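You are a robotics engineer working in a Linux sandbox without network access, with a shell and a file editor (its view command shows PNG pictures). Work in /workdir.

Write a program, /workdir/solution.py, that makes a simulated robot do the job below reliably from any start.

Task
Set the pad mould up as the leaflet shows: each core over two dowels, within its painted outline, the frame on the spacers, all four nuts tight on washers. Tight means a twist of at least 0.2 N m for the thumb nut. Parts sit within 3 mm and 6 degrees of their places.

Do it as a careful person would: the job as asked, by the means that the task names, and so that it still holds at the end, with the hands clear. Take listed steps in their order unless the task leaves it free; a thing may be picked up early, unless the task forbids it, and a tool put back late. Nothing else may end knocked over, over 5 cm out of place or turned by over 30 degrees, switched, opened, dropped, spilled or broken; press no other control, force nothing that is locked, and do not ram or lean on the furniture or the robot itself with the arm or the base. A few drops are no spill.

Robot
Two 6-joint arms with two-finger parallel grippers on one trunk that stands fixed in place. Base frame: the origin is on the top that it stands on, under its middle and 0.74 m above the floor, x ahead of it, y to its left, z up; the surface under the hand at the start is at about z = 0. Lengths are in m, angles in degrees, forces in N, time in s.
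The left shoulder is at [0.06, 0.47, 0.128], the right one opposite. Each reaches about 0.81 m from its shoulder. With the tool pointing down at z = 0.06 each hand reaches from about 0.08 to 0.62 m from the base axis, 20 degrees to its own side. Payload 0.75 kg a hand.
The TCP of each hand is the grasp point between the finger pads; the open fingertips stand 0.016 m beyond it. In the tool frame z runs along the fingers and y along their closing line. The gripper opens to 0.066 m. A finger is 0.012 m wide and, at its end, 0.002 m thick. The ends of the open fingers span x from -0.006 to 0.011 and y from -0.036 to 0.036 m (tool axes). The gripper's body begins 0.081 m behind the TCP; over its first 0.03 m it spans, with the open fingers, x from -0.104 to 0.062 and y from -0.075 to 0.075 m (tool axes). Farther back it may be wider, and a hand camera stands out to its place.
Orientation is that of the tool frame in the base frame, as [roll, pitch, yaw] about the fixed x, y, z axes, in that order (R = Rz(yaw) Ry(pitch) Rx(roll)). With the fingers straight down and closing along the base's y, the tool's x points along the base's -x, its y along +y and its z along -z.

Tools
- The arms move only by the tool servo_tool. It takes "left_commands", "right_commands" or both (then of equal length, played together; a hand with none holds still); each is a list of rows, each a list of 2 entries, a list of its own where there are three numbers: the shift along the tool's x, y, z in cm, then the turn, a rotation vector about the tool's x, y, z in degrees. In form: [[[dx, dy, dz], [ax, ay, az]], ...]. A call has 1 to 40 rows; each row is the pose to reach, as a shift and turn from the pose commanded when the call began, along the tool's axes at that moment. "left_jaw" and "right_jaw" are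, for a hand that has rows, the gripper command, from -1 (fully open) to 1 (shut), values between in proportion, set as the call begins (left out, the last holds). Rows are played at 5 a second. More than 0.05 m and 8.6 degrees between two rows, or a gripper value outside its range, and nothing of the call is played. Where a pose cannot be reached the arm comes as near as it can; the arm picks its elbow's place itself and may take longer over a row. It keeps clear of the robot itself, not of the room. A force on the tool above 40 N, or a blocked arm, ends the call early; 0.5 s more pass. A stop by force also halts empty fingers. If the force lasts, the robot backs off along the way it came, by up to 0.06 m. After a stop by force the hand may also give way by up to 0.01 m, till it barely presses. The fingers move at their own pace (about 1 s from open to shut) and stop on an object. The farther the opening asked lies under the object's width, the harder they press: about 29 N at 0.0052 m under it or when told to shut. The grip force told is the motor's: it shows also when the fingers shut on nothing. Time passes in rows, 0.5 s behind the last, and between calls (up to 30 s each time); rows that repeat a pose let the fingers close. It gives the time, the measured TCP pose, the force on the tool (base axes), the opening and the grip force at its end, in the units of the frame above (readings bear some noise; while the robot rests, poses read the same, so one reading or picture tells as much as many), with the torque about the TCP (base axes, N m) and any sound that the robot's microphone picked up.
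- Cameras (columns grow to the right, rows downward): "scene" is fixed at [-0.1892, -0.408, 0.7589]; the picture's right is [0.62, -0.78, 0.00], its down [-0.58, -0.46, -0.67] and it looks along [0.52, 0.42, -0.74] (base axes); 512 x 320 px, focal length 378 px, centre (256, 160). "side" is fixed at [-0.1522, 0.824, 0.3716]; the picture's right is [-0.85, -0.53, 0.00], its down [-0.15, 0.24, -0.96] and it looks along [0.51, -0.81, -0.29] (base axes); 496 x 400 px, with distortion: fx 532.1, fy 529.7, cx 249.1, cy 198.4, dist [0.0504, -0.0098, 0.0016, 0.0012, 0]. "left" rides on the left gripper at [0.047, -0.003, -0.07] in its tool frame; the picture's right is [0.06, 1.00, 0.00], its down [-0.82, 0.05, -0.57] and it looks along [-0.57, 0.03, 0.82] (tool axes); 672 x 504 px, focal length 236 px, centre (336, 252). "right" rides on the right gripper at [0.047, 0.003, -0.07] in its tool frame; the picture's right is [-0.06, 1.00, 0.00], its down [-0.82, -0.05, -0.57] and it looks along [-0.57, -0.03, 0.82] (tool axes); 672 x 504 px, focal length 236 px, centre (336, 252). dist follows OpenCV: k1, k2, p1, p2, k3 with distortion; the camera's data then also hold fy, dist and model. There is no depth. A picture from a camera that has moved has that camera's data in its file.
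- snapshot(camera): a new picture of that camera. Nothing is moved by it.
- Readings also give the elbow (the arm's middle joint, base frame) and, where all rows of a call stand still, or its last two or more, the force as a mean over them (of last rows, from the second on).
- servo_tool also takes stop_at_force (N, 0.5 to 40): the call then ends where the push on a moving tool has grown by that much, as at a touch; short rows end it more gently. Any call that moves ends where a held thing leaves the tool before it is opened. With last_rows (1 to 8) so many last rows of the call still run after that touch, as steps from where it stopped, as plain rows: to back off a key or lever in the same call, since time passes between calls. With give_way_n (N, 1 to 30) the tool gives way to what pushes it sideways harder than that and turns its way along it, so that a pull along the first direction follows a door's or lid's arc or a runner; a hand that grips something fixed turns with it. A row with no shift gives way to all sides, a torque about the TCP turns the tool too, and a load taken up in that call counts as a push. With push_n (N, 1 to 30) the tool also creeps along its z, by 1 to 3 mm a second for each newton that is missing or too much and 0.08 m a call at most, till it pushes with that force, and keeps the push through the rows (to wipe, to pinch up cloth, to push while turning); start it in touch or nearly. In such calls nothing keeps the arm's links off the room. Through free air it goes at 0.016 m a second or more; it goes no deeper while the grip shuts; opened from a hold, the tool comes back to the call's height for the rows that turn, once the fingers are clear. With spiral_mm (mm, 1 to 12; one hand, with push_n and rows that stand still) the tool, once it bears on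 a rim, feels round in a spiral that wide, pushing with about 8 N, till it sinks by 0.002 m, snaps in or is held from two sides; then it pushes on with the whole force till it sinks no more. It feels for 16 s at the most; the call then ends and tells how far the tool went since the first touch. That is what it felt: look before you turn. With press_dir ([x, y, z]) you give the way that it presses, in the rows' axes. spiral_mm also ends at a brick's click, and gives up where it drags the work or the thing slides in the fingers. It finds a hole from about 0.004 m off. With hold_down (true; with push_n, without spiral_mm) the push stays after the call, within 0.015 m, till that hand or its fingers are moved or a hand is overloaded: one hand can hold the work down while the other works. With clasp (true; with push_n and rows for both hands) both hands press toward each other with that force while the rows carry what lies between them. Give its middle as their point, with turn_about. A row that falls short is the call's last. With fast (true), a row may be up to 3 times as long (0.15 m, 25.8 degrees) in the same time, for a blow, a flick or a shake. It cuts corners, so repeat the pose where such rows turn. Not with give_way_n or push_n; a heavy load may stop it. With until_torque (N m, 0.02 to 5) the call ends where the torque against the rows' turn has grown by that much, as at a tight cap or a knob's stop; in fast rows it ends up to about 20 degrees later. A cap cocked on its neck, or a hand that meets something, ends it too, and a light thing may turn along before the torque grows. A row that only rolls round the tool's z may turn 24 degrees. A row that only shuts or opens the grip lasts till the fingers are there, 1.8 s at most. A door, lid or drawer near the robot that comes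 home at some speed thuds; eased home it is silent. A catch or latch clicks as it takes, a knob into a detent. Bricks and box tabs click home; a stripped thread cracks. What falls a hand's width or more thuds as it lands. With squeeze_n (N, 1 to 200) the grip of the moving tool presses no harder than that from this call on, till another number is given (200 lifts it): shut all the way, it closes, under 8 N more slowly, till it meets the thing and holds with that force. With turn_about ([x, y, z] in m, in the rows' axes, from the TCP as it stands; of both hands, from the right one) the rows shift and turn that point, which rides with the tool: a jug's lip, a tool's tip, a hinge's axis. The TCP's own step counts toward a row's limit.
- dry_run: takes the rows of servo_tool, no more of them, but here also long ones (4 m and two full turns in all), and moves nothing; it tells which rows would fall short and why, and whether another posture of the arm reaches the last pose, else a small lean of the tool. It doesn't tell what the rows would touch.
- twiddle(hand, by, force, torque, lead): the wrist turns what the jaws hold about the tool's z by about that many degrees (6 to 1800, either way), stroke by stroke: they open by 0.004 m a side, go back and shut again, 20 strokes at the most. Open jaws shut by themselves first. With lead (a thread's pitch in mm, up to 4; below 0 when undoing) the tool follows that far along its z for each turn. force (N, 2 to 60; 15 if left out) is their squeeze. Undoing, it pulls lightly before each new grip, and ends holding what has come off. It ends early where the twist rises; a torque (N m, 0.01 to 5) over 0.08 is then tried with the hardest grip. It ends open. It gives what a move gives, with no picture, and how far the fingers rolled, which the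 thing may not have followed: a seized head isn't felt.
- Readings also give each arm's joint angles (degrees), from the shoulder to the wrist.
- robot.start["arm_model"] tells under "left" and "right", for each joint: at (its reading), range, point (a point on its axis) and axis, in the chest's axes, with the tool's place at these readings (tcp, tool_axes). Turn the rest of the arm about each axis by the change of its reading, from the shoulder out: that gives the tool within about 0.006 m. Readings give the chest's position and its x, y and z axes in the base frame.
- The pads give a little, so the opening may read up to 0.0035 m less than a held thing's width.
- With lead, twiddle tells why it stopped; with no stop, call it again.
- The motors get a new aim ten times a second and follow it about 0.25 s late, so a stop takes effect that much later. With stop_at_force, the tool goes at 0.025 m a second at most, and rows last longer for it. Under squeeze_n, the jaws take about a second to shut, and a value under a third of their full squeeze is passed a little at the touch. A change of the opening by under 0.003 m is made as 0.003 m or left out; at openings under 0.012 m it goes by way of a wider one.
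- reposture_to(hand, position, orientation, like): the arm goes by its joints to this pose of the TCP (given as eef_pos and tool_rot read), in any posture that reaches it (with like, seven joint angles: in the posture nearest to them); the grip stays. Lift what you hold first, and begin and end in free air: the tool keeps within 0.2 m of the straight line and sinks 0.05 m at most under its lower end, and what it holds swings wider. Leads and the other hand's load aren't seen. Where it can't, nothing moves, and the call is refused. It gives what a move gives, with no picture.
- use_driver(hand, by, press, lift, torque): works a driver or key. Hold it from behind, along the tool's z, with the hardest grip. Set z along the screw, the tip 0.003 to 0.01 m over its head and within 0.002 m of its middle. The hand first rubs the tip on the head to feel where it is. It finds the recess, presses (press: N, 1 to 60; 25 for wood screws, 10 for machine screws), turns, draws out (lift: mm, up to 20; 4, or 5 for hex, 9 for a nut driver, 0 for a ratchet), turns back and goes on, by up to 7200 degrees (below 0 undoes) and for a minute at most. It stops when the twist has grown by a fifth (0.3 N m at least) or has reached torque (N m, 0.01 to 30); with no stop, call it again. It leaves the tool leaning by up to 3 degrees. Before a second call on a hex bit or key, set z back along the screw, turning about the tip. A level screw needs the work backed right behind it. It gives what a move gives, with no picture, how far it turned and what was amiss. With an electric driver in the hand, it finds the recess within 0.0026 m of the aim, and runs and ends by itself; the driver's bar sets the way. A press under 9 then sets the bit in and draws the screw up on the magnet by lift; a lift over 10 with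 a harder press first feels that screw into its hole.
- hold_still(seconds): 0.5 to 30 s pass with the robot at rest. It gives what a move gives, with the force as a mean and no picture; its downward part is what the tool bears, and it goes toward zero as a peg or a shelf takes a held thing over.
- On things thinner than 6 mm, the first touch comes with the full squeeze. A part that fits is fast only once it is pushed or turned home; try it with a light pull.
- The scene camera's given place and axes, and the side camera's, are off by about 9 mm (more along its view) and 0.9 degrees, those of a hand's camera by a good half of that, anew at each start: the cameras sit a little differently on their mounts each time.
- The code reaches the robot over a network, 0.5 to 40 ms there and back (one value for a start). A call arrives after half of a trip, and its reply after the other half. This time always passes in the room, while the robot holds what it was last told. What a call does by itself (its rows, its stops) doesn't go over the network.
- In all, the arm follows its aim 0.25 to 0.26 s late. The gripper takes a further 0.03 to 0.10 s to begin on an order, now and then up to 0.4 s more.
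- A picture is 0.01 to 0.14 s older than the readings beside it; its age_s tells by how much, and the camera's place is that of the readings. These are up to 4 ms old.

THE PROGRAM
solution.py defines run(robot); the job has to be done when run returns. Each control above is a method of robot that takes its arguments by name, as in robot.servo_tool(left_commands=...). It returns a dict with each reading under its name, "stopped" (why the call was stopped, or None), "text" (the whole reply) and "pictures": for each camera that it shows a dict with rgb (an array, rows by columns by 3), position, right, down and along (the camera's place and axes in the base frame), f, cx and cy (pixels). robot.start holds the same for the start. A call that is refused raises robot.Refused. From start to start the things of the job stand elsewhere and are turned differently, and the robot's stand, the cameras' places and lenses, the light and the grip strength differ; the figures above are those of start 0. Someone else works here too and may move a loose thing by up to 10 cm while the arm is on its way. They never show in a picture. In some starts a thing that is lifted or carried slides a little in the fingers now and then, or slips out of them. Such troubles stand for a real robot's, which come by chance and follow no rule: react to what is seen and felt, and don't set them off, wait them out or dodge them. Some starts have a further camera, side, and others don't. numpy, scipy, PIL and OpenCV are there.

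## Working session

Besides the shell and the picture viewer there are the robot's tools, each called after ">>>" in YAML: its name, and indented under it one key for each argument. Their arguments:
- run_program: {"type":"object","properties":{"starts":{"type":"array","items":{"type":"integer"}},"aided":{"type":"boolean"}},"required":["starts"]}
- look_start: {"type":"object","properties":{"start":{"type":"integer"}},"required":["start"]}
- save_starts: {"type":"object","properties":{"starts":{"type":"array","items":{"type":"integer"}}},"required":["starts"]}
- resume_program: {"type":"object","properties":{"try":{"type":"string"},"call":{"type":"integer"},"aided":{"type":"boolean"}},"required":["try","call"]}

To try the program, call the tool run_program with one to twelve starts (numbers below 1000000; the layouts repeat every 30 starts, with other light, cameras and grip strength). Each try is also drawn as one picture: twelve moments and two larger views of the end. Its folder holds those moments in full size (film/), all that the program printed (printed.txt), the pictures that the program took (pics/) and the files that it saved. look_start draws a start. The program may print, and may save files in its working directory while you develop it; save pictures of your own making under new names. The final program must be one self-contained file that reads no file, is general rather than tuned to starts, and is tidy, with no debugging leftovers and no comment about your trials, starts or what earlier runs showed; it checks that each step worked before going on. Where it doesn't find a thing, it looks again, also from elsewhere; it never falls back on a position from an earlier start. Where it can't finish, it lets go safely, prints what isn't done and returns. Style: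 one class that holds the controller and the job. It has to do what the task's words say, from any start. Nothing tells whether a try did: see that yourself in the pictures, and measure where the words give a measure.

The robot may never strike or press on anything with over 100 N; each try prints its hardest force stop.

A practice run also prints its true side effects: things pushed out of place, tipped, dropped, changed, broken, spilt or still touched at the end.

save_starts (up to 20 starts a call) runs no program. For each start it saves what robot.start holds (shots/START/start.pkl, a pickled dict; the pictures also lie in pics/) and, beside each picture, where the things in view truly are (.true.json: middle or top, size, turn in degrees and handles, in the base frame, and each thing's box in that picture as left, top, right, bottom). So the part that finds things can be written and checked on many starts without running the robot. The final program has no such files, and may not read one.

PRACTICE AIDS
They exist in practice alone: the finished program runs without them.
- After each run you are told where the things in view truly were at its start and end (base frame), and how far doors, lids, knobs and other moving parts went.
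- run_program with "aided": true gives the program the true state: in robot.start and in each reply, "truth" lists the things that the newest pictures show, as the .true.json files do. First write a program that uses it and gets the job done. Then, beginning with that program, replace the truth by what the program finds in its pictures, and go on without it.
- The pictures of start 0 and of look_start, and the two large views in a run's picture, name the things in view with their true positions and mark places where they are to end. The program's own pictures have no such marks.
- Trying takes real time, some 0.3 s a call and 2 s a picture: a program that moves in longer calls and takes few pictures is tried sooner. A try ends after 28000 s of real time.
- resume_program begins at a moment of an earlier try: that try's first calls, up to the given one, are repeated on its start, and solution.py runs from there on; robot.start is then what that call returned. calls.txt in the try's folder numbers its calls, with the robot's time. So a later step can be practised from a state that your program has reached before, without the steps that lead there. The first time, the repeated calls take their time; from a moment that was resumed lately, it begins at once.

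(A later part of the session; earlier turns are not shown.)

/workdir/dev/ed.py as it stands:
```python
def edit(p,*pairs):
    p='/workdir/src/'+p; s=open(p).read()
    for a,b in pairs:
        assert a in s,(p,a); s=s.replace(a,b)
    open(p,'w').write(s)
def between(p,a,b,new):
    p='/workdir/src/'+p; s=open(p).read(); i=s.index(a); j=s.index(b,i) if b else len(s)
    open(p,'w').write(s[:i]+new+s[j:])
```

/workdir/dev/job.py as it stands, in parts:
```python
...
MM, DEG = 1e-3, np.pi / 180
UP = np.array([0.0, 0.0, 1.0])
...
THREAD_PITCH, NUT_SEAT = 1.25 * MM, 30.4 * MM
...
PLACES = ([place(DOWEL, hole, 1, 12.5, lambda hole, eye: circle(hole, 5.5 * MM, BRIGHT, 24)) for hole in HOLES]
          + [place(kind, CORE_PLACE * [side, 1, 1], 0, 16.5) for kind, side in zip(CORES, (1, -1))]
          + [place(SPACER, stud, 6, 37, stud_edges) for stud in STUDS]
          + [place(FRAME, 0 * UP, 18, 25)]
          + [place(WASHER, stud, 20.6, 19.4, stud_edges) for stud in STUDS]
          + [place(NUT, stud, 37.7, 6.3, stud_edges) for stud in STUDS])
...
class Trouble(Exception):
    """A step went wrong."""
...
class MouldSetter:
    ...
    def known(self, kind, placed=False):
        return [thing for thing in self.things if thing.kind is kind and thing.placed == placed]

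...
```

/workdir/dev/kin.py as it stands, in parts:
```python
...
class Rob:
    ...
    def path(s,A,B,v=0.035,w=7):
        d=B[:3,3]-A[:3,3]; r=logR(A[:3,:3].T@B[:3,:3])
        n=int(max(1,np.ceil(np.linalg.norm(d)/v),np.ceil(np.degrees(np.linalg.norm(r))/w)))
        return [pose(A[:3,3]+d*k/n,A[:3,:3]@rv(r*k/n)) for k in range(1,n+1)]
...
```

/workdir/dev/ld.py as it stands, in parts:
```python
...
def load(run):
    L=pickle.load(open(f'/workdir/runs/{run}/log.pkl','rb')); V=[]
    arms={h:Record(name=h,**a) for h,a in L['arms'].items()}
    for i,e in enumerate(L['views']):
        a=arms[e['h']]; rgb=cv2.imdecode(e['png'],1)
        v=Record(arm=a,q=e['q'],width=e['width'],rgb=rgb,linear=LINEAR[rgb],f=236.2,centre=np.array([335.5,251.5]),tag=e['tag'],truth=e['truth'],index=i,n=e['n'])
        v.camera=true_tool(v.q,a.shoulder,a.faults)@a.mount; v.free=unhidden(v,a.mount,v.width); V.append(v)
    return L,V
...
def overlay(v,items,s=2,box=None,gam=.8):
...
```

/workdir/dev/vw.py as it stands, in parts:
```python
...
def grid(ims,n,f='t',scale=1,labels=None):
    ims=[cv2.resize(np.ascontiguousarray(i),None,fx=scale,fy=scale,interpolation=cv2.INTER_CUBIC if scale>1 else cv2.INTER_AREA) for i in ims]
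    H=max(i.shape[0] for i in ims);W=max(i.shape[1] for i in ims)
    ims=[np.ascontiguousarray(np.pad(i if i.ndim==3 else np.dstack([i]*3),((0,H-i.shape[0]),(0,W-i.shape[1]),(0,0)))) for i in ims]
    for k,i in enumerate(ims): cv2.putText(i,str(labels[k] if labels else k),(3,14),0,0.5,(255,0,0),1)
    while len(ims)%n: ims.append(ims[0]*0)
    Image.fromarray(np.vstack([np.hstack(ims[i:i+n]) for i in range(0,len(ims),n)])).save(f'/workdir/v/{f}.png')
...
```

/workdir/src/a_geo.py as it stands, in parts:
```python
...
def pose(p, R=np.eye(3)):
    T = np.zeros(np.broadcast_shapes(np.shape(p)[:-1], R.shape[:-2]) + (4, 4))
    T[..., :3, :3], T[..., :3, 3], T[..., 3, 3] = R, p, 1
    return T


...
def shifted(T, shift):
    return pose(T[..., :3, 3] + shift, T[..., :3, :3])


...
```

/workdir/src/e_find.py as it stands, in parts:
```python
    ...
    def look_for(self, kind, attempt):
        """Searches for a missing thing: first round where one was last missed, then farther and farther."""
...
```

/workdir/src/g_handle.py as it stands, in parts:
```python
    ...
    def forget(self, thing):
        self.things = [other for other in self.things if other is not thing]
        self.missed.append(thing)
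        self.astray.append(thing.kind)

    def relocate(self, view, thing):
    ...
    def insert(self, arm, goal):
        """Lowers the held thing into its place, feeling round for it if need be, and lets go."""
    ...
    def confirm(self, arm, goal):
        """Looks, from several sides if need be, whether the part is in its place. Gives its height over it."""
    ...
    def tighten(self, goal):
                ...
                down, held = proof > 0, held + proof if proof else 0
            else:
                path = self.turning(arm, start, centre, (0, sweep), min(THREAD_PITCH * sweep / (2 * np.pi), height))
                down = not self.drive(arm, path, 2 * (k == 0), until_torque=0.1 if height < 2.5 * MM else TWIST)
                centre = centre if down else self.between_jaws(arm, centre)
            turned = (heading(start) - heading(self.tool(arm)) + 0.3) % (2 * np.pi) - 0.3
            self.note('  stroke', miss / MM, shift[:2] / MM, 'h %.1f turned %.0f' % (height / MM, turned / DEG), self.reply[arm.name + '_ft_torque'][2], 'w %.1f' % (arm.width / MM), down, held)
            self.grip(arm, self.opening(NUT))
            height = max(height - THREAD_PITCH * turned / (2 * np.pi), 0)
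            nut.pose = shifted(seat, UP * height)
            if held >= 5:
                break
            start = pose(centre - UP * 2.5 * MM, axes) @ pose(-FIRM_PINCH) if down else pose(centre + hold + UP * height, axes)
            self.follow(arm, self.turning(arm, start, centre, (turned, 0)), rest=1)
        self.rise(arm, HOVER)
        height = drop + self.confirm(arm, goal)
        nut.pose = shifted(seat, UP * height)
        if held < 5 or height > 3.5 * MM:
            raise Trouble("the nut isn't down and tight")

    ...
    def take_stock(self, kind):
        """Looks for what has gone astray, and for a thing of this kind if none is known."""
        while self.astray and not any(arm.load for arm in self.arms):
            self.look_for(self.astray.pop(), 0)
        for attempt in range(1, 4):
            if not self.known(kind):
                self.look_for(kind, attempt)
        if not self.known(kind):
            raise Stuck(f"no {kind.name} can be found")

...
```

```bash
cd /workdir && cat src/e_find.py src/f_plan.py; cat dev/full.py; cat dev/dbg.py
```

```text
    def surfaces(self, ignore=None, margin=0.0):
        """The solids on whose tops things can lie, widened by a margin."""
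        return [Record(pose=part.pose, half=part.half + [margin, margin, 0], round=False)
                for part in self.obstacles([ignore]) if part.flat]

    def ground(self, points, margin=0.0, ignore=None):
        """The height of the highest flat top within margin of the points."""
        height = np.zeros(np.shape(points)[:-1])
        for top in self.surfaces(ignore, margin):
            over = (np.abs(moved(inv(top.pose), points)[..., :2]) < top.half[:2]).all(-1)
            height = np.maximum(height, over * (top.pose[2, 3] + top.half[2]))
        return height

    def fit_large(self, views, kind, T, loose=False):
        """Fits a large level thing near T. Its score tells how well the views, one by one, show it there."""
        spread = [0.03] * 3 + [0.2] * 3 if loose else [0.01, 0.01, 2 * MM, 0.005, 0.005, 0.1]
        found = fit(views, kind.edges, T, spread, (12, 8, 5, 3, 2) if len(views) == 1 else (12, 8, 5))
        fits = [fit([view], kind.edges, found.pose, [2 * MM] * 3 + [0.005] * 3, (4, 2)) for view in views]
        found.score = sum(one.score * one.total for one in fits) / (found.total + 40)
        return found

    def search_large(self, views, kind, z, region, loose=False):
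        """The best fit of a large thing that lies level, with its origin at height z, within the region."""
        margin = norm(kind.edges(UP)[:, :2], axis=1).max()
        size = max(margin / 50, 1.5 * MM) * (1.3 if loose else 1)
        poses = [flat(0, 0, z, yaw) for yaw in np.arange(0, 2 * np.pi, 2.5 * size / margin)]
        poses = EdgeMap(views, region, margin, size, 1.2).search(kind.edges, poses, 8, margin / 5)
        best = max((self.fit_large(views, kind, T, loose) for T in poses), key=lambda found: found.score, default=None)
        if best:
            others = [self.fit_large(views, kind, best.pose @ flat(0, 0, 0, k * np.pi / 2), loose) for k in (1, 2, 3)]
            best = max([best] + others, key=lambda found: found.score)
            return best if best.score > 0.4 else None

    def sight(self, view, thing, loose=False):
        """Finds a level thing near its known pose in one view, and notes that for the calibration."""
        if thing.kind.round:
            found = fit([view], thing.kind.edges, thing.pose, [2 * MM] * 3 + [0] * 3, (4, 2))
            good = found.count > 14 and found.share > 0.7
            found.information[:3, :3] *= 0.5
            found.information[3:] = found.information[:, 3:] = 0
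        else:
            spread = [0.03] * 3 + [0.2] * 3 if loose else [5 * MM, 5 * MM, 4 * MM, 0.015, 0.015, 0.03]
            found = fit([view], thing.kind.edges, thing.pose, spread, (8, 5, 3, 2))
            if loose and (found.count < 100 or found.share < 0.75):
                region = np.repeat(thing.pose[:2, 3], 2) + np.array([-1, 1, -1, 1]) * 0.08
                found = self.search_large([view], thing.kind, thing.pose[2, 3], region, True) or found
            good = found.count > 60 and found.share > 0.65
        if good:
            self.mark(view, thing, found)
        return good

    def add(self, kind, T):
        self.things.append(Record(kind=kind, pose=T, placed=False, failed=[]))
        return self.things[-1]

    def misses_at(self, T):
        return sum(norm((T - thing.pose)[:3, 3]) < 5 * MM for thing in self.missed)

    def add_large(self, views, kind, z, region, loose=False):
        found = self.search_large(views, kind, z, region, loose)
        if found:
            return self.add(kind, flat(*found.pose[:2, 3], z, heading(found.pose)))

    def leaning_leaflet(self, x, y):
        return pose([x, y, 7 * MM], about(1, -60 * DEG)) @ pose([LEAFLET.size[0] / 2, 0, 0])

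    def find_leaflet(self, views):
        """Fits the leaflet, which leans behind the base, so that the hands can keep off it."""
        views = sorted(views, key=lambda view: -view.camera[0, 2])[:3]
        fits = [fit(views, LEAFLET.edges, self.leaning_leaflet(x, y), [0.01, 0.03, 0.02, 0.05, 0.02, 0.05], (20, 12, 6, 3))
                for x in np.arange(0.44, 0.6, 0.025) for y in np.arange(0.02, 0.2, 0.035)]
        best = max(fits, key=lambda found: found.count)
        if best.share > 0.4:
            self.leaflet.pose = best.pose

    def resting_poses(self, kind, z):
        """The ways in which a round part may rest on a top at height z."""
        poses = []
        for lean in kind.leans:
            yaws = np.arange(0, 180 if kind is not NUT and lean > 1.5 else 360, 20) if np.sin(lean) > 0.1 else [0]
            height = z + kind.radius * np.sin(lean) + kind.rise * abs(np.cos(lean))
            poses += [pose(UP * height, about(2, yaw * DEG) @ about(1, lean)) for yaw in yaws]
        return poses

    def fit_part(self, views, kind, T, slack=4 * MM):
        """Fits a round part near T. Its score tells how well each view shows it there, colour included."""
        def colour(T):
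            colours = np.concatenate([sample(view.rgb, project(view, moved(T, kind.face))[0][None])[0] for view in views])
            return min(kind.coloured(*colours.T.astype(float)).mean() / 0.7, 1)

        views = [view for view in views if in_sight(view, *project(view, moved(T, kind.cloud))).mean() > 0.6]
        views = sorted(views, key=lambda view: norm(view.camera[:3, 3] - T[:3, 3]))[:6]
        if not views or colour(T) < 0.4:
            return Record(pose=T, score=0)
        lean = np.arccos(min(abs(T[2, 2]), 1))
        leaning = 3 * DEG < lean < 87 * DEG
        spread = [slack, slack, leaning * (slack if len(views) > 1 else 0.3 * MM), 0, 0.3 * leaning, 0.3 * (lean > 3 * DEG)]
        found = fit(views, kind.edges, T, spread, (6, 4, 3), pose(T[:3, 3], about(2, np.arctan2(T[1, 2], T[0, 2]))))
        scores = [fit([view], kind.edges, found.pose, [0.6 * MM] * 3 + [0] * 3, (2,)).score for view in views]
        found.score = np.sum(scores) / (len(views) + 0.5) * colour(found.pose) * (0.88 if leaning else 1)
        if leaning and abs(found.pose[2, 2]) > np.cos(9 * DEG) and len(views) > 1:
            found.score /= 2
        return found

    def unmasked(self, view, things):
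        """The view without the things, and without the parts of the studs that stand free."""
        cloud = np.vstack([circle(UP * z, 4 * MM)[:, :3] for z in (18 * MM * bool(self.known(FRAME, True)), STUD_HEIGHT)])
        return without(view, things + [Record(kind=Record(cloud=cloud + stud, windows=()), pose=self.base.pose) for stud in STUDS])

    def search_parts(self, views, region, kind):
        """Adds round parts that the views show within the region, till there are four of the kind."""
        views = [self.unmasked(view, [thing for thing in self.things if thing.kind.round or thing.kind in CORES]) for view in views]
        edge_map = EdgeMap(views, region, 0.025, MM, 0.6)
        low, high = self.ground(edge_map.places, -0.012), self.ground(edge_map.places, 0.012)
        heights, lift = {*np.unique(low), *np.unique(high)}, PEG_HEIGHT * (kind is WASHER)
        free = np.ones(low.shape, np.uint8)
        for part in self.obstacles():
            if part.round and not (kind is WASHER and part.half[0] < 8 * MM):
                middle = (part.pose[:2, 3] - edge_map.places[0, 0, :2]) / MM
                cv2.circle(free, middle.astype(int).tolist(), int(min(part.half[0], 2 * part.half[2]) / MM + 3), 0, -1)
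        behind = moved(inv(self.leaflet.pose), edge_map.places)
        free &= (behind[..., 2] > 0) | (np.abs(behind[..., 1]) > LEAFLET.size[1] / 2)

        def allowed(T):
            bottom = moved(T, kind.cloud)[:, 2].min()
            return free * (bottom > low - 2 * MM) * (bottom < high + lift + 2 * MM)

        poses = [T for z in heights | {RACK.size[2] + lift} for T in self.resting_poses(kind, z)]
        fits = [self.fit_part(views, kind, T) for lean in kind.leans for T in edge_map.search(
            kind.edges, [T for T in poses if abs(T[2, 2] - np.cos(lean)) < 0.01], 20, 0.8 * kind.radius, allowed)]
        if kind is DOWEL:
            fits += [Record(pose=shifted(T, -UP * 2 * MM), score=1.6 * contrast) for z in heights for contrast, T in edge_map.streaks(
                z + 7 * MM, 4, free * (self.ground(edge_map.places, -4 * MM) == z))]
        for found in fits:
            found.score *= 0.75 ** self.misses_at(found.pose)
        for found in sorted(fits, key=lambda found: -found.score):
            gap = min(distance_to(part, found.pose[:3, 3]) for part in self.obstacles())
            if sum(thing.kind is kind for thing in self.things) < 4 and found.score > 0.25 and gap > 2 * MM:
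                self.add(kind, levelled(found.pose)).score = found.score

    def vantage(self, arm, point, distance):
        """Takes the hand's camera to where it looks down on a point, if the arm can get there."""
        yaw, tilt = np.array(np.meshgrid(np.arange(0, 360, 15), np.arange(-40, 41, 10))).reshape(2, -1) * DEG
        poses = self.facing(arm, point, distance, pointing(yaw, tilt))
        q = self.joints(arm, poses)
        good = within_reach(q, 2 * DEG) & (self.clearance(poses, self.spheres(arm), self.obstacles()) > 0.025)
        if good.any():
            self.make_room(arm)
            self.travel(arm, poses[np.argmin(np.abs(tilt - 10 * DEG) + 0.1 * norm(q - arm.q, axis=1) + 0.1 * np.abs(q[:, 5]) + 9 * ~good)])
        return good.any()

    def survey(self, arm, xs, ys, distance):
        """Views of a grid of points on the table."""
        points = [np.array([x, y, 0.01]) for k, y in enumerate(ys) for x in xs[::(-1) ** k]]
        return [self.look(arm) for point in points if self.vantage(arm, point, distance)]

    def tour(self, arm, count):
        """Looks at the base from postures that differ widely, to calibrate the arm."""
        yaw, tilt, side = np.array(np.meshgrid(np.arange(0, 360, 20), [-30, -15, 0, 15, 30], [-22, 0, 22])).reshape(3, -1) * DEG
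        axes = pointing(yaw, tilt) @ about(0, side)
        poses = np.concatenate([self.facing(arm, self.base.pose[:3, 3], d, axes) for d in (0.2, 0.26)])
        q = self.joints(arm, poses)
        good = within_reach(q, 4 * DEG) & (q[:, 2] > 36 * DEG) & (q[:, 4] > 30 * DEG) & (np.abs(q[:, 5]) < 125 * DEG)
        good &= self.clearance(poses, hand_spheres(FULL_OPEN), self.obstacles()) > 0.035
        poses, q = poses[good], q[good] * [2, 2, 1.5, 1, 1, 0.6]
        chosen = [int(np.argmax(poses[:, 2, 3] - 0.5 * poses[:, 2, 2] - 0.1 * np.abs(q[:, 5])))]
        while len(chosen) < count:
            chosen.append(int(np.argmax(norm(q[:, None] - q[chosen], axis=2).min(1))))
        here, views = chosen[0], []
        while chosen:
            here = min(chosen, key=lambda k: norm(q[k] - q[here]))
            chosen.remove(here)
            self.travel(arm, poses[here])
            views.append(self.look(arm))
            if self.sight(views[-1], self.base, sum(mark.arm is arm for mark in self.marks) < 4):
                self.calibrate()
        return views

    def refresh(self, views, things):
        """Improves the calibration by the flat things in these views, and places the views anew."""
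        for view in views:
            for thing in things:
                if thing:
                    self.sight(view, thing)
        self.calibrate()
        return [self.placed(view) for view in views]

    def find_base(self, arm):
        for x, y in (0.28, 0.08), (0.2, 0.18), (0.36, 0.18), (0.24, 0), (0.3, 0.3):
            if self.vantage(arm, np.array([x, y, 0]), 0.3):
                view = self.look(arm)
                self.base = self.add_large([view], BASE, BASE.size[2], (0.05, 0.55, -0.2, 0.35), True)
                if self.base and self.sight(view, self.base, True):
                    return self.calibrate()
                self.things.clear()
        raise Trouble("the mould base wasn't found")

    def get_bearings(self):
        first = [self.view_of(arm, self.robot.start["pictures"][arm.name]) for arm in self.arms]
        for view in first:
            self.find_mount(view.arm, [view])
        self.park(self.right)
        self.find_base(self.left)
        views = self.tour(self.left, 8)
        self.find_mount(self.left, views + first[:1])
        self.find_leaflet(self.refresh(views, []))
        self.tag = "large"
        views = self.survey(self.left, [0.16, 0.26, 0.36, 0.46], [0.24, 0.36, 0.48], 0.24)
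        self.park(self.left)
        aside = [without(view, [self.base]) for view in views]
        board = self.add_large(aside, BOARD, BOARD.rise, (0.15, 0.55, 0.15, 0.6))
        frame = self.add_large(aside, FRAME, BOARD.rise + FRAME.rise, (0.1, 0.6, 0.1, 0.65))
        views = self.refresh(views, [self.base, board, frame])
        for kind in CORES:
            self.add_large([without(view, [self.base]) for view in views], kind, BOARD.rise, (0.1, 0.6, 0.1, 0.65))
        self.tag = "tour"
        views = self.tour(self.right, 8)
        self.find_mount(self.right, views + first[1:])
        self.calibrate()
        self.tag = "parts"
        views = self.survey(self.right, [0.26, 0.4], [-0.12, -0.3], 0.28)
        rack = self.add_large(views, RACK, RACK.rise, (0.15, 0.55, -0.45, 0))
        self.refresh(views, [rack])
        x, y = rack.pose[:2, 3] if rack else (0.36, -0.22)
        views = self.survey(self.right, x + np.arange(-0.26, 0.15, 0.08), y + np.array([0.115, 0, -0.115]), 0.19)
        views = self.refresh(views, [rack, self.base])
        for kind in NUT, WASHER, SPACER, DOWEL:
            self.search_parts([without(view, [self.base]) for view in views], (0.02, x + 0.2, y - 0.26, y + 0.24), kind)
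        self.refresh(views, [thing for thing in self.things if thing.kind.round and thing.pose[2, 2] > 0.999])

    def look_for(self, kind, attempt):
        """Searches for a missing thing: first round where one was last missed, then farther and farther."""
        last = [thing.pose[:2, 3] for thing in self.missed if thing.kind is kind]
        if last and attempt < 2:
            areas = [(*last[-1], (0.12, 0.22)[attempt])]
        else:
            areas = [(0.3, y, 0.28) for y in (-0.24, 0.08, 0.38)[::1 if kind.round else -1]]
        wanted = len(self.known(kind)) + 1
        for x, y, size in areas:
            arm = self.left if y > self.base.pose[1, 3] - 0.04 else self.right
            self.grip(arm, FULL_OPEN)
            steps = np.linspace(-1, 1, int(size / 0.06) + 1) * (size - 0.04)
            views = self.survey(arm, x + steps, y + steps, (0.17 + 0.02 * (attempt % 2)) if kind.round else 0.26)
            region = (max(x - size, 0), min(x + size, 0.65), max(y - size, -0.56), y + size)
            if kind.round:
                self.search_parts(views, region, kind)
            else:
                self.search_fallen(views, kind, region)
            self.note('LOOKED', kind.name, attempt, len(views), len(self.known(kind)), [(t.pose[:3, 3] / MM).round().tolist() for t in self.known(kind)])
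            if len(self.known(kind)) >= wanted:
                return

    def search_fallen(self, views, kind, region):
        """Adds a core or the frame that may lie on anything, and not quite level."""
        views = [self.unmasked(view, [thing for thing in self.things if thing.kind in (*CORES, FRAME)]) for view in views]
        if kind is FRAME:
            views = [without(view, [self.base]) for view in views]
        fits = []
        for z in {top.pose[2, 3] + top.half[2] for top in self.surfaces()}:
            level, loose = (self.search_large(views, kind, z + kind.rise, region, loose) for loose in (False, True))
            if level and abs(self.ground(level.pose[:3, 3], -0.01) - z) < MM:
                fits.append((level.score + 0.1, flat(*level.pose[:2, 3], z + kind.rise, heading(level.pose))))
            if loose:
                fits.append((loose.score, loose.pose))
        if fits:
            self.add(kind, max(fits, key=lambda found: found[0])[1])

    # ------------------------------------------------------------------------------ planning

    def opening(self, kind):
        return min(kind.width + (9 if kind.round else 16) * MM, FULL_OPEN)

    def stances(self, arm, thing, T, holds, blocks=None):
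        """For a thing at pose T and each hold on it: the cost of the best tool pose, and that pose.

        The pose is raised a little where the fingertips would meet the top below them.
        """
        poses = (T @ thing.kind.symmetries)[:, None] @ holds
        tilt = np.arccos(np.clip(-poses[..., 2, 2], -1, 1))
        cost = np.full(tilt.shape, np.inf)
        good = (tilt < 57 * DEG) & (np.abs(poses[..., 2, 1]) < 0.14)
        low, high = self.joints(arm, poses[good]), self.joints(arm, shifted(poses[good], UP * HOVER))
        fair = within_reach(low, 1 * DEG) & within_reach(high) & (np.abs(low - high).max(1) < 35 * DEG)
        good[good] = fair
        if good.any():
            hand, tops, P = hand_spheres(self.opening(thing.kind)), self.surfaces(thing, 1.5 * MM), poses[good]
            tips = hand[:, 2] > 0
            lift = np.clip(0.7 * MM - self.clearance(P, hand[tips], tops), 0, 3.5 * MM)
            P = shifted(P, UP * lift[:, None])
            blocks = [part for part in self.obstacles([thing]) if not part.flat]
            gap = np.minimum(np.minimum(self.clearance(P, hand[~tips], tops), self.clearance(P, hand, blocks)),
                             self.clearance(shifted(P, UP * 0.012), hand, blocks))
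            room = np.minimum(np.minimum(low, high) - JOINT_LOW, JOINT_HIGH - low)[fair] / (np.array([8, 8, 18, 8, 12, 8]) * DEG)
            strain = np.maximum(1 - room.min(1), 0)
            cost[good] = np.where((gap > 1.5 * MM) & (self.clearance(P, hand[tips], tops) > 0.3 * MM),
                                  (tilt[good] / (20 * DEG)) ** 2 + 4 * np.exp(-gap / (5 * MM)) + 2 * strain ** 2
                                  + 0.2 * lift / MM + 0.1 * low[fair, 5] ** 2, np.inf)
            poses[good] = P
        return cost, poses

    def spots(self, thing, arm):
        """Roomy, flat places within the arm's reach at which the thing can be set down."""
        x, y = np.meshgrid(np.arange(0.19, 0.48, 0.01), np.arange(-0.36, 0.5, 0.01))
        points = np.c_[x.ravel(), y.ravel(), 0 * x.ravel()]
        size = norm(thing.kind.spheres[:, :2], axis=1).max() + thing.kind.spheres[0, 3]
        points[:, 2] = self.ground(points, size + 6 * MM, thing)
        good = (points[:, 2] == self.ground(points, -size - 6 * MM, thing)) & (norm(points - arm.shoulder, axis=1) < 0.63)
        good &= norm(points[:, None] - moved(self.base.pose, HOLES), axis=2).min(1) > size + 0.015
        for frame in self.known(FRAME) + self.known(FRAME, True):
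            good &= (distance_to(FRAME.solids[0], moved(inv(frame.pose), points)) > size) | (frame is thing)
        room = np.min([distance_to(part, points + UP * 5 * MM) for part in self.obstacles([thing]) if not part.flat], 0) - size
        worth = np.where(good & (room > 0.012), np.minimum(room, 0.035) - 0.05 * np.abs(points[:, 1]) - 0.2 * points[:, 2], -np.inf)
        chosen = []
        while len(chosen) < 20 and np.isfinite(worth.max()):
            chosen.append(points[np.argmax(worth)])
            worth[norm(points - chosen[-1], axis=1) < 0.035 + 0.15 * abs(chosen[-1][1])] = -np.inf
        return chosen

    def rests(self, thing, arm, lying):
        """Poses in which the thing can be set down, standing or lying."""
        kind, spots = thing.kind, self.spots(thing, arm)
        yaws = np.arange(0, 360, 45) * DEG
        if not kind.round:
            return [flat(*(spot + UP * kind.rise), yaw) for spot in spots[::3] for yaw in yaws]
        if lying:
            return [pose(spot + UP * kind.radius, about(2, yaw) @ about(1, np.pi / 2)) for spot in spots[::4] for yaw in yaws]
        return [pose(spot + UP * kind.rise) for spot in spots]

    def relay(self, arm, thing, holds, costs, goal_costs):
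        """The best way to set the thing down, from one of these holds, so that it can go on from there.

        Gives the cost, the number of the hold and the thing's pose.
        """
        kind, best = thing.kind, (np.inf, 0, None)
        fair = np.flatnonzero(np.isfinite(costs))
        # From a hold that lets it stand up, it can also be handed on once more.
        further = np.where(kind.grasps[:, 2, 2] < -0.6, 4 * RELAY_COST, np.inf)
        for lying in (False, True) if len(fair) else ():
            for T in self.rests(thing, arm, lying):
                there = costs[fair] + self.stances(arm, thing, T, holds[fair])[0].min(0) + RELAY_COST
                for other, onward in zip(self.arms, goal_costs):
                    onward = np.minimum(onward, further) if lying else onward
                    useful = there.min() + onward < min(best[0], there.min() + onward.min() + 8)
                    if useful.any():
                        cost = there.min() + (self.stances(other, thing, T, kind.grasps[useful])[0].min(0) + onward[useful]).min()
                        best = min(best, (cost, fair[np.argmin(there)], T), key=lambda option: option[0])
            if np.isfinite(best[0]):
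                break
        return best

    def goal_costs(self, thing, goal):
        """For each arm and each hold, the cost of putting the thing in its place."""
        return [self.goal_stances(arm, thing, goal, thing.kind.grasps)[0].min(0) for arm in self.arms]

    def goal_stances(self, arm, thing, goal, holds):
        """As stances, at a place of the mould; poses from which the camera sees more of the base cost less."""
        cost, poses = self.stances(arm, thing, self.base.pose @ goal.pose, holds)
        outward = self.base.pose[:3, :3] @ unit(goal.pose[:3, 3] * [1, 1, 0])
        return cost + 0.5 * (1 + poses[..., :3, 0] @ outward) * thing.kind.round, poses

    def plan(self, things, goal):
        """Which of the things to take with which arm, by which tool pose, and where to bring it."""
        goal_costs, options, picks = self.goal_costs(things[0], goal), [], []
        for thing in things:
            for arm, onward in zip(self.arms, goal_costs):
                cost, poses = self.stances(arm, thing, thing.pose, thing.kind.grasps)
                for name, T in thing.failed:
                    cost += 6 * (name == arm.name) * np.exp(-norm((poses - T)[..., :3, :3], axis=(2, 3)) / 0.5)
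                poses, cost = poses[cost.argmin(0), np.arange(cost.shape[1])], cost.min(0)
                options.append(((cost + onward).min(), arm, thing, poses[np.argmin(cost + onward)], None))
                picks.append((cost.min() + 5 * (1 - abs(thing.pose[2, 2])), arm, thing, poses, cost))
        for least, arm, thing, poses, cost in sorted(picks, key=lambda pick: pick[0]):
            if least + RELAY_COST + np.min(goal_costs) + 1 < min(option[0] for option in options):
                total, k, rest = self.relay(arm, thing, thing.kind.grasps, cost, goal_costs)
                options.append((total, arm, thing, poses[k], rest))
                if np.isfinite(total):
                    break
        cost, *best = min(options, key=lambda option: option[0])
        if not np.isfinite(cost):
            raise Trouble(f"no hand can bring a {things[0].kind.name} to its place")
        return best

    def plan_stroke(self, nut, seat):
        """The arm, and the tool poses round the nut at its seat, for a long and easy clockwise stroke."""
        options, holds = [], NUT.grasps[NUT.grasps[:, 2, 2] < -0.7]
        for arm in self.arms:
            cost, poses = (np.concatenate([part[::-1]] * 2) for part in self.stances(arm, nut, seat, holds))
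            smooth = np.abs(np.diff(self.joints(arm, poses), axis=0)).max(-1) < 40 * DEG
            options += [((cost[i:i + n + 1, j].mean() + 1) / n, arm, poses[i:i + n + 1, j])
                        for i, j in zip(*np.nonzero(np.isfinite(cost[:24]))) for n in range(2, 19) if smooth[i:i + n, j].all()]
        cost, arm, poses = min(options, key=lambda option: option[0], default=(np.inf, None, None))
        if not np.isfinite(cost):
            raise Trouble("no hand can turn the nut")
        return arm, poses[0], (len(poses) - 1) * 15 * DEG
import sys; sys.path.insert(0,'/workdir/dev')
from dbg import *
def run(robot):
    J=Debug(robot)
    try:
        J.tag='tour'; J.get_bearings(); J.state('s0.pkl'); J.tag='job'
        for k,goal in enumerate(PLACES):
            J.install(goal); J.state('p%d.pkl'%k)
        for a in J.arms: J.park(a)
    except (Trouble,Stuck) as t: J.note('END',t); print(t)
    finally: J.save()
"""debug wrapper: logs calls and views"""
import pickle, time, sys
from job import *
np.set_printoptions(precision=2,suppress=True,linewidth=170)
class Spy:
    def __init__(s,robot): s._r=robot; s.start=robot.start; s.Refused=robot.Refused; s.n=0; s.t=0; s.truth=None; s.press=None
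    def __getattr__(s,name):
        f=getattr(s._r,name)
        def g(**kw):
            t=time.time(); r=f(**kw); s.t+=time.time()-t; s.n+=1; s.truth=r.get('truth',s.truth)
            for l in r.get('text','').split('\n'):
                if 'hardest press' in l and l!=s.press: s.press=l; print(s.n,l)
                if 'sound' in l or 'heard' in l or 'out of reach' in l: print(s.n,l)
            if r.get('stopped') and 'torque grew' not in r['stopped']: print(s.n,name,'STOPPED',r['stopped'][:75])
            return r
        return g
class Debug(MouldSetter):
    def __init__(s,robot):
        s.out=open('notes.txt','w'); s.logv=[]; s.moves=[]; s.tag=''; s.t0=time.time(); super().__init__(Spy(robot))
    def look(s,arm):
        v=super().look(arm); s.logv.append(dict(h=arm.name,q=v.q,width=v.width,camera=v.camera,tag=s.tag,n=s.robot.n,truth=s.robot.truth,png=cv2.imencode('.png',v.rgb)[1])); v.index=len(s.logv)-1; return v
    def follow(s,arm,path,rest=0):
        b=arm.q; super().follow(arm,path,rest)
        s.moves.append(dict(h=arm.name,begin=b,want=path[-1],got=arm.q,aim=backward(arm.aim,arm.shoulder),lag=arm.lag.copy(),n=len(path),tag=s.tag,miss=s.tool(arm)[:3,3]-s.tool(arm,path[-1])[:3,3]))
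    def note(s,*a):
        s.out.write(' '.join(['%d'%s.robot.n]+[str(np.round(x,1)).replace('  ',' ') if isinstance(x,(np.ndarray,float)) else str(x) for x in a])+'\n'); s.out.flush()
    def shown(s,view,items):
        s.logv[view.index].setdefault('items',[]).extend([(T,E((inv(T)@view.camera)[:3,3])[:,:3] if callable(E) else E[:,:3]) for T,E in items])
    def state(s,name):
        keep={k:v for k,v in s.__dict__.items() if k not in('robot','logv','moves','out','reply')}; keep['filled']={i:s.filled[g] for i,g in enumerate(PLACES) if g in s.filled}
        import io
        kinds={id(k):k.name for k in (BASE,FRAME,RACK,BOARD,LEAFLET,*CORES,DOWEL,SPACER,WASHER,NUT)}
        class P(pickle.Pickler):
            def persistent_id(_,o): return kinds.get(id(o))
        P(open(name,'wb')).dump(keep); s.note('STATE',name)
    def restore(s,name):
        kinds={k.name:k for k in (BASE,FRAME,RACK,BOARD,LEAFLET,*CORES,DOWEL,SPACER,WASHER,NUT)}
        class U(pickle.Unpickler):
            def persistent_load(_,n): return kinds[n]
        s.astray=[]; s.filled={}; s.mould_lost=False; s.__dict__.update(U(open(name,'rb')).load()); s.t0=time.time(); s.filled={PLACES[i]:t for i,t in s.filled.items()}
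    def save(s,**extra):
        pickle.dump(dict(views=s.logv,moves=s.moves,arms={a.name:dict(faults=a.faults,mount=a.mount,shoulder=a.shoulder) for a in s.arms},base=s.base.pose if s.base else None,leaflet=s.leaflet.pose,marks=[dict(h=m.arm.name,q=m.q,name=m.thing.kind.name,seen=m.seen,weight=m.weight) for m in s.marks],truth=s.robot.start.get('truth'),**extra),open('log.pkl','wb'))
        print('calls',s.robot.n,'sim',s.reply['time_s'],'real %.0f in calls %.0f'%(time.time()-s.t0,s.robot.t))
def resumed(robot,path):
    J=Debug.__new__(Debug); J.out=open('notes.txt','w'); J.logv=[]; J.moves=[]; J.missed=[]; J.restore(path); J.robot=Spy(robot); J.tag=''
    for a in J.arms:
        if a.lag.shape[1]==2: a.lag=np.c_[a.lag[:,0],JOINT_PLAY,np.full(6,-2.7*DEG)]; a.lag_spread=np.tile(np.diag([0.5, 0.05, 0.5]) ** 2, (6, 1, 1))
    J.read(J.robot.hold_still(seconds=0.5)); return J
```

```bash
cd /workdir && cat dev/ld.py dev/q4.py dev/ed.py dev/mk.sh; grep -n -E "mould|guide|seated" runs/026_start2/notes.txt | cut -c1-120 | head -30
```

```text
from dbg import *; from vw import grid, plot
def load(run):
    L=pickle.load(open(f'/workdir/runs/{run}/log.pkl','rb')); V=[]
    arms={h:Record(name=h,**a) for h,a in L['arms'].items()}
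    for i,e in enumerate(L['views']):
        a=arms[e['h']]; rgb=cv2.imdecode(e['png'],1)
        v=Record(arm=a,q=e['q'],width=e['width'],rgb=rgb,linear=LINEAR[rgb],f=236.2,centre=np.array([335.5,251.5]),tag=e['tag'],truth=e['truth'],index=i,n=e['n'])
        v.camera=true_tool(v.q,a.shoulder,a.faults)@a.mount; v.free=unhidden(v,a.mount,v.width); V.append(v)
    return L,V
def rect(v,T,xr,yr,res,z=0,gam=.7,lines=.01):
    x,y=np.meshgrid(np.arange(*xr,res),np.arange(yr[1],yr[0],-res)); p,d=project(v,moved(T,np.dstack([x,y,0*x+z])))
    im=cv2.remap(v.rgb,p.astype('f4'),None,cv2.INTER_CUBIC); im=(255*(im/255)**gam).astype(np.uint8)
    if lines:
      for a in np.arange(np.ceil(xr[0]/lines)*lines,xr[1],lines):
        for b in np.arange(np.ceil(yr[0]/lines)*lines,yr[1],lines):
            cv2.circle(im,(int(round((a-xr[0])/res)),int(round((yr[1]-b)/res))),1 if abs(a)>1e-6 and abs(b)>1e-6 else 2,(255,0,0),-1)
    return im
def overlay(v,items,s=2,box=None,gam=.8):
    im=cv2.resize((255*(v.rgb/255)**gam).astype(np.uint8),None,fx=s,fy=s,interpolation=cv2.INTER_CUBIC)
    for k,(T,E) in enumerate(items):
        if callable(E): E=E((inv(T)@v.camera)[:3,3])
        p,d=project(v,moved(T,E[:,:3]))
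        for u in p[(d>.01)&(np.abs(p).max(1)<2000)]: cv2.circle(im,tuple(np.round((u+.5)*s-.5).astype(int)),1 if s>2 else 0,[(255,0,0),(0,255,255),(255,255,0),(255,0,255)][k%4],-1)
    if box is not None:
        c,r=box; c=np.round(project(v,np.array(c))[0]*s).astype(int); im=cv2.getRectSubPix(im,(2*r*s,2*r*s),tuple(map(float,c)))
    return im
class Fake:
    def __init__(s): s.start=pickle.load(open('/workdir/shots/0/start.pkl','rb'))
def rebuild(run):
    L,V=load(run); J=MouldSetter(Fake())
    for a in J.arms: a.faults=L['arms'][a.name]['faults']; a.mount=L['arms'][a.name]['mount']
    for v in V: v.arm=getattr(J,v.arm.name)
    J.base=J.add(BASE,L['base']); J.leaflet.pose=L['leaflet']
    J.marks=[Record(arm=getattr(J,m['h']),q=m['q'],thing=J.base,seen=m['seen'],weight=m['weight']) for m in L['marks'] if m['name']=='mould base']
    return J,L,V
def mosaic(V,region,z=.012,res=.001,things=()):
    x,y=np.meshgrid(np.arange(region[1],region[0],-res),np.arange(region[3],region[2],-res),indexing='ij'); X=np.dstack([x,y,0*x+z]); acc=0;w=1e-30
    for v in V:
        p,d=project(v,X); r=X-v.camera[:3,3]; k=(in_sight(v,p,d)*(np.maximum(-unit(r)[...,2],0)/norm(r,axis=2)*.2)**12)[...,None]
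        acc=acc+k*sample(v.rgb,p); w=w+k
    M=(acc/w).astype(np.uint8)
    for t in things:
        c=(int((region[3]-t.pose[1,3])/res),int((region[1]-t.pose[0,3])/res)); cv2.putText(M,t.kind.name[0],(c[0]+8,c[1]-8),0,.5,(255,0,0)); cv2.circle(M,c,1,(255,0,0),-1)
    return M
from ld import *
import sys
def show(run,idx=None,n=3,s=3,r=70,f='t'):
    L,V=load(run); ims=[];lab=[]
    for v,e in zip(V,L['views']):
        if idx is not None and v.index not in idx: continue
        if idx is None and 'items' not in e: continue
        tip=moved(v.camera@inv(v.arm.mount),[0.003,0,0.025])
        ims.append(overlay(v,e.get('items',[]),s,(tip,r))); lab.append('%d n%d'%(v.index,v.n))
    grid(ims,n,f,labels=lab)
if __name__=='__main__': show(sys.argv[1],[int(x) for x in sys.argv[2:]] or None)
def edit(p,*pairs):
    p='/workdir/src/'+p; s=open(p).read()
    for a,b in pairs:
        assert a in s,(p,a); s=s.replace(a,b)
    open(p,'w').write(s)
def between(p,a,b,new):
    p='/workdir/src/'+p; s=open(p).read(); i=s.index(a); j=s.index(b,i) if b else len(s)
    open(p,'w').write(s[:i]+new+s[j:])
cd /workdir/src; cat [a-z]_*.py > ../dev/job.py
1:6   mould 111 0.90 [-0.  0.2 -1.7]
2:6   guide 7 0.35 [-0.2 0.5 0. ]
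3:6   seated thumb nut 0.70 [-0.6 -0.6 -6.5 0.1 -0.5 0. ]
5:8   mould 117 0.90 [ 0. -0.2 -1.7]
6:8   guide 8 0.40 [-0.1 0.4 0. ]
18:66   mould 111 0.87 [-1.3 0.3 -2.5]
19:66   guide 8 0.40 [0.1 0.1 0. ]
20:66   seated thumb nut 0.61 [-0.2 -0.3 -2.6 0.2 0.  0. ]
22:68   mould 112 0.88 [-0.3 -0.2 -2.3]
23:68   guide 6 0.30 [0.2 0.2 0. ]
24:68   seated thumb nut 0.63 [-0.3 0.1 -3.7 0.2 -0. -0. ]
26:70   mould 124 0.92 [ 0.8 -0.2 -1.8]
27:70   guide 10 0.50 [-0.1 0.4 0. ]
39:133   mould 106 0.86 [-1.  0.1 -2.2]
40:133   guide 7 0.35 [0.2 0.1 0. ]
41:133   seated thumb nut 0.50 [-0.4 -0.1 -3.8 0.2 -0.1 -0. ]
43:135   mould 104 0.86 [-0.3 -0. -2. ]
44:135   guide 6 0.30 [0.2 0.1 0. ]
45:135   seated thumb nut 0.53 [-0.4 -0. -4.  0.2 -0.1 -0. ]
47:137   mould 125 0.91 [ 0.8 -0.2 -1.6]
48:137   guide 11 0.55 [-0.2 0.4 -0. ]
60:191   mould 101 0.81 [-1.4 -0.2 -2.2]
61:191   guide 6 0.30 [ 0.3 -0.  0. ]
62:191   seated thumb nut 0.55 [-0.3 -0. -3.9 0. -0.1 0. ]
69:204   mould 130 0.98 [ 0.9 -0.2 -0.8]
70:204   guide 9 0.43 [-0.1 0.1 -0. ]
73:214   mould 119 0.96 [-0. -0.2 -1. ]
74:214   guide 9 0.45 [-0.3 0.2 0. ]
75:214   seated thumb nut 0.70 [-0.4 0.1 0.4 0.1 -0.2 -0. ]
77:216   mould 120 0.81 [ 1.8 0.2 -0.8]
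```

```bash
cd /workdir/dev && cat > q13.py <<'E'
from ld import *
L,V=load('026_start2'); ims=[];lab=[]
for v,e in zip(V,L['views']):
    if v.n in (6,66,68,133,214,317):
        T,P=e['items'][-1]
        for it in ([],e['items'][-1:]):
            ims.append(overlay(v,it,4,(T[:3,3],42))); lab.append('%d n%d'%(v.index,v.n))
grid(ims,4,'t',labels=lab)
E
python q13.py
```

```text
(no output)
```

View /workdir/v/t.png

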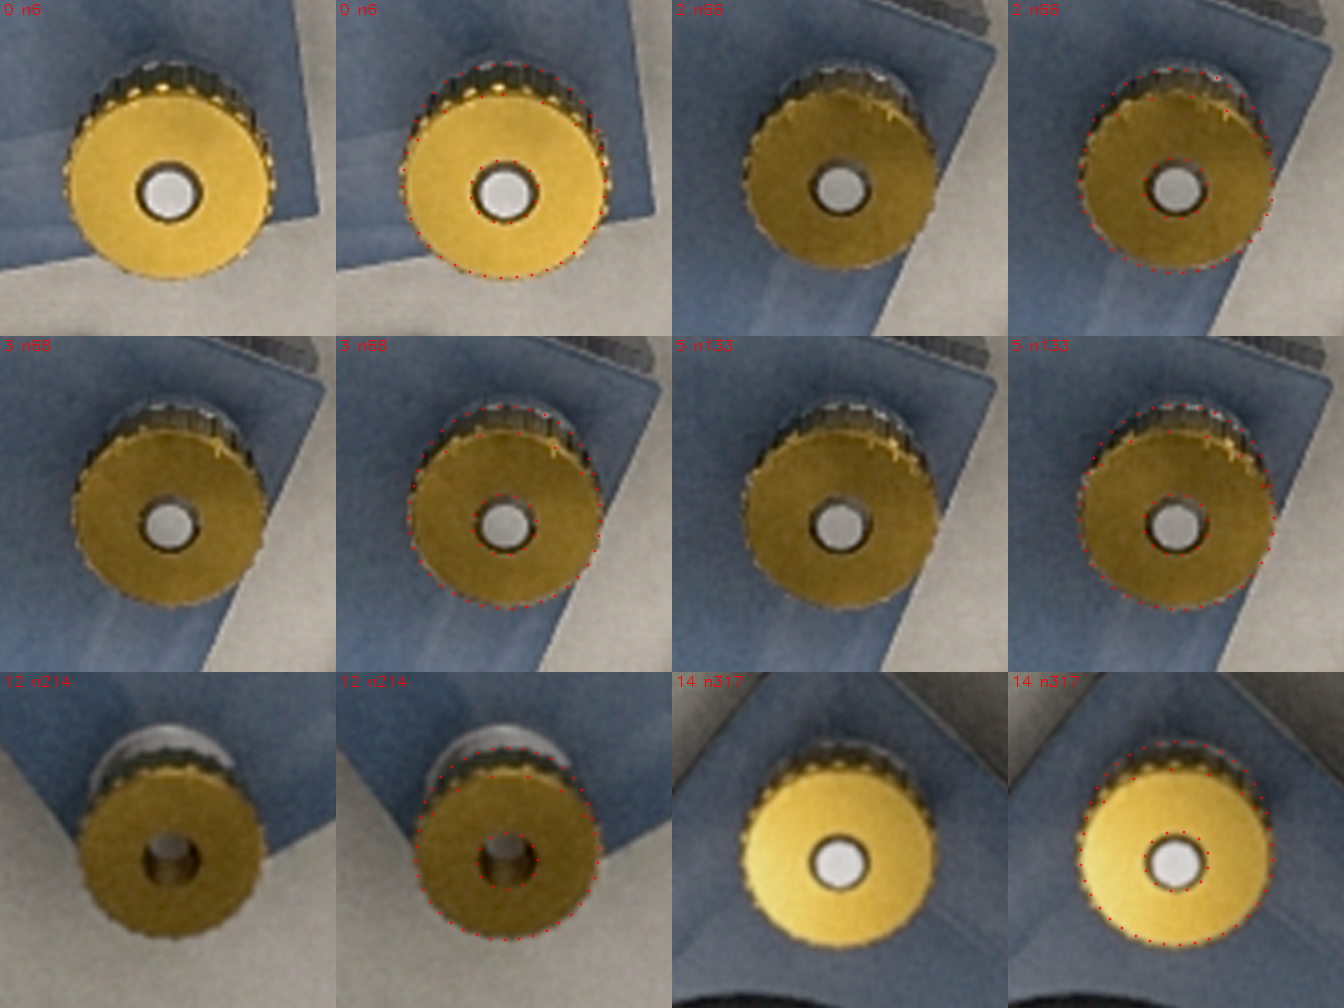

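```bash
cd /workdir/dev && cat > e1.py <<'E'
from ed import *
edit('g_handle.py',
("""            height = max(height - THREAD_PITCH * turned / (2 * np.pi), 0)
""","""            height = max(height - THREAD_PITCH * turned / (2 * np.pi) * (not held), 0)
"""),
("""        height = drop + self.confirm(arm, goal)
        nut.pose = shifted(seat, UP * height)
        if held < 5 or height > 3.5 * MM:
""","""        if min(height, drop + self.confirm(arm, goal)) > 3.5 * MM or held < 5:
"""),
("        self.astray.append(thing.kind)\n","        self.astray.append(thing)\n"),
("""            self.look_for(self.astray.pop(), 0)
        for attempt in range(1, 4):
            if not self.known(kind):
                self.look_for(kind, attempt)
""","""            thing = self.astray.pop()
            if sum(other.kind is thing.kind for other in self.things) < sum(goal.kind is thing.kind for goal in PLACES):
                self.look_for(thing.kind, [(*thing.pose[:2, 3], 0.12)], 0.17)
        near = [(*thing.pose[:2, 3], 0.22) for thing in self.missed if thing.kind is kind][-1:]
        table = [(0.3, y, 0.28) for y in (-0.24, 0.08, 0.38)[::1 if kind.round else -1]]
        for areas, distance in (near, 0.19), (table, 0.17), (table, 0.2):
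            if not self.known(kind):
                self.look_for(kind, areas, distance)
"""))
between('e_find.py','    def look_for(','        wanted = len','''    def look_for(self, kind, areas, distance):
        """Searches squares of the table, each given by its middle and half its width, till one more thing of the kind is found."""
''')
edit('e_find.py',("(0.17 + 0.02 * (attempt % 2)) if kind.round else 0.26)","distance if kind.round else distance + 0.08)"),
("kind.name, attempt, len(views)","kind.name, (x, y, size), len(views)"))
edit('f_plan.py',("""        if not np.isfinite(cost):
            raise Trouble(f"no hand can bring""","""        if not np.isfinite(cost):
            for thing in things:
                self.forget(thing)
            raise Trouble(f"no hand can bring"""))
E
python e1.py && sh mk.sh && cd .. && cp dev/full.py solution.py && python -c "import sys; sys.path.insert(0,'dev'); import dbg" && nproc && free -g | head -2
```

```text
2
               total        used        free      shared  buff/cache   available
Mem:               3           0           3           0           0           3
```

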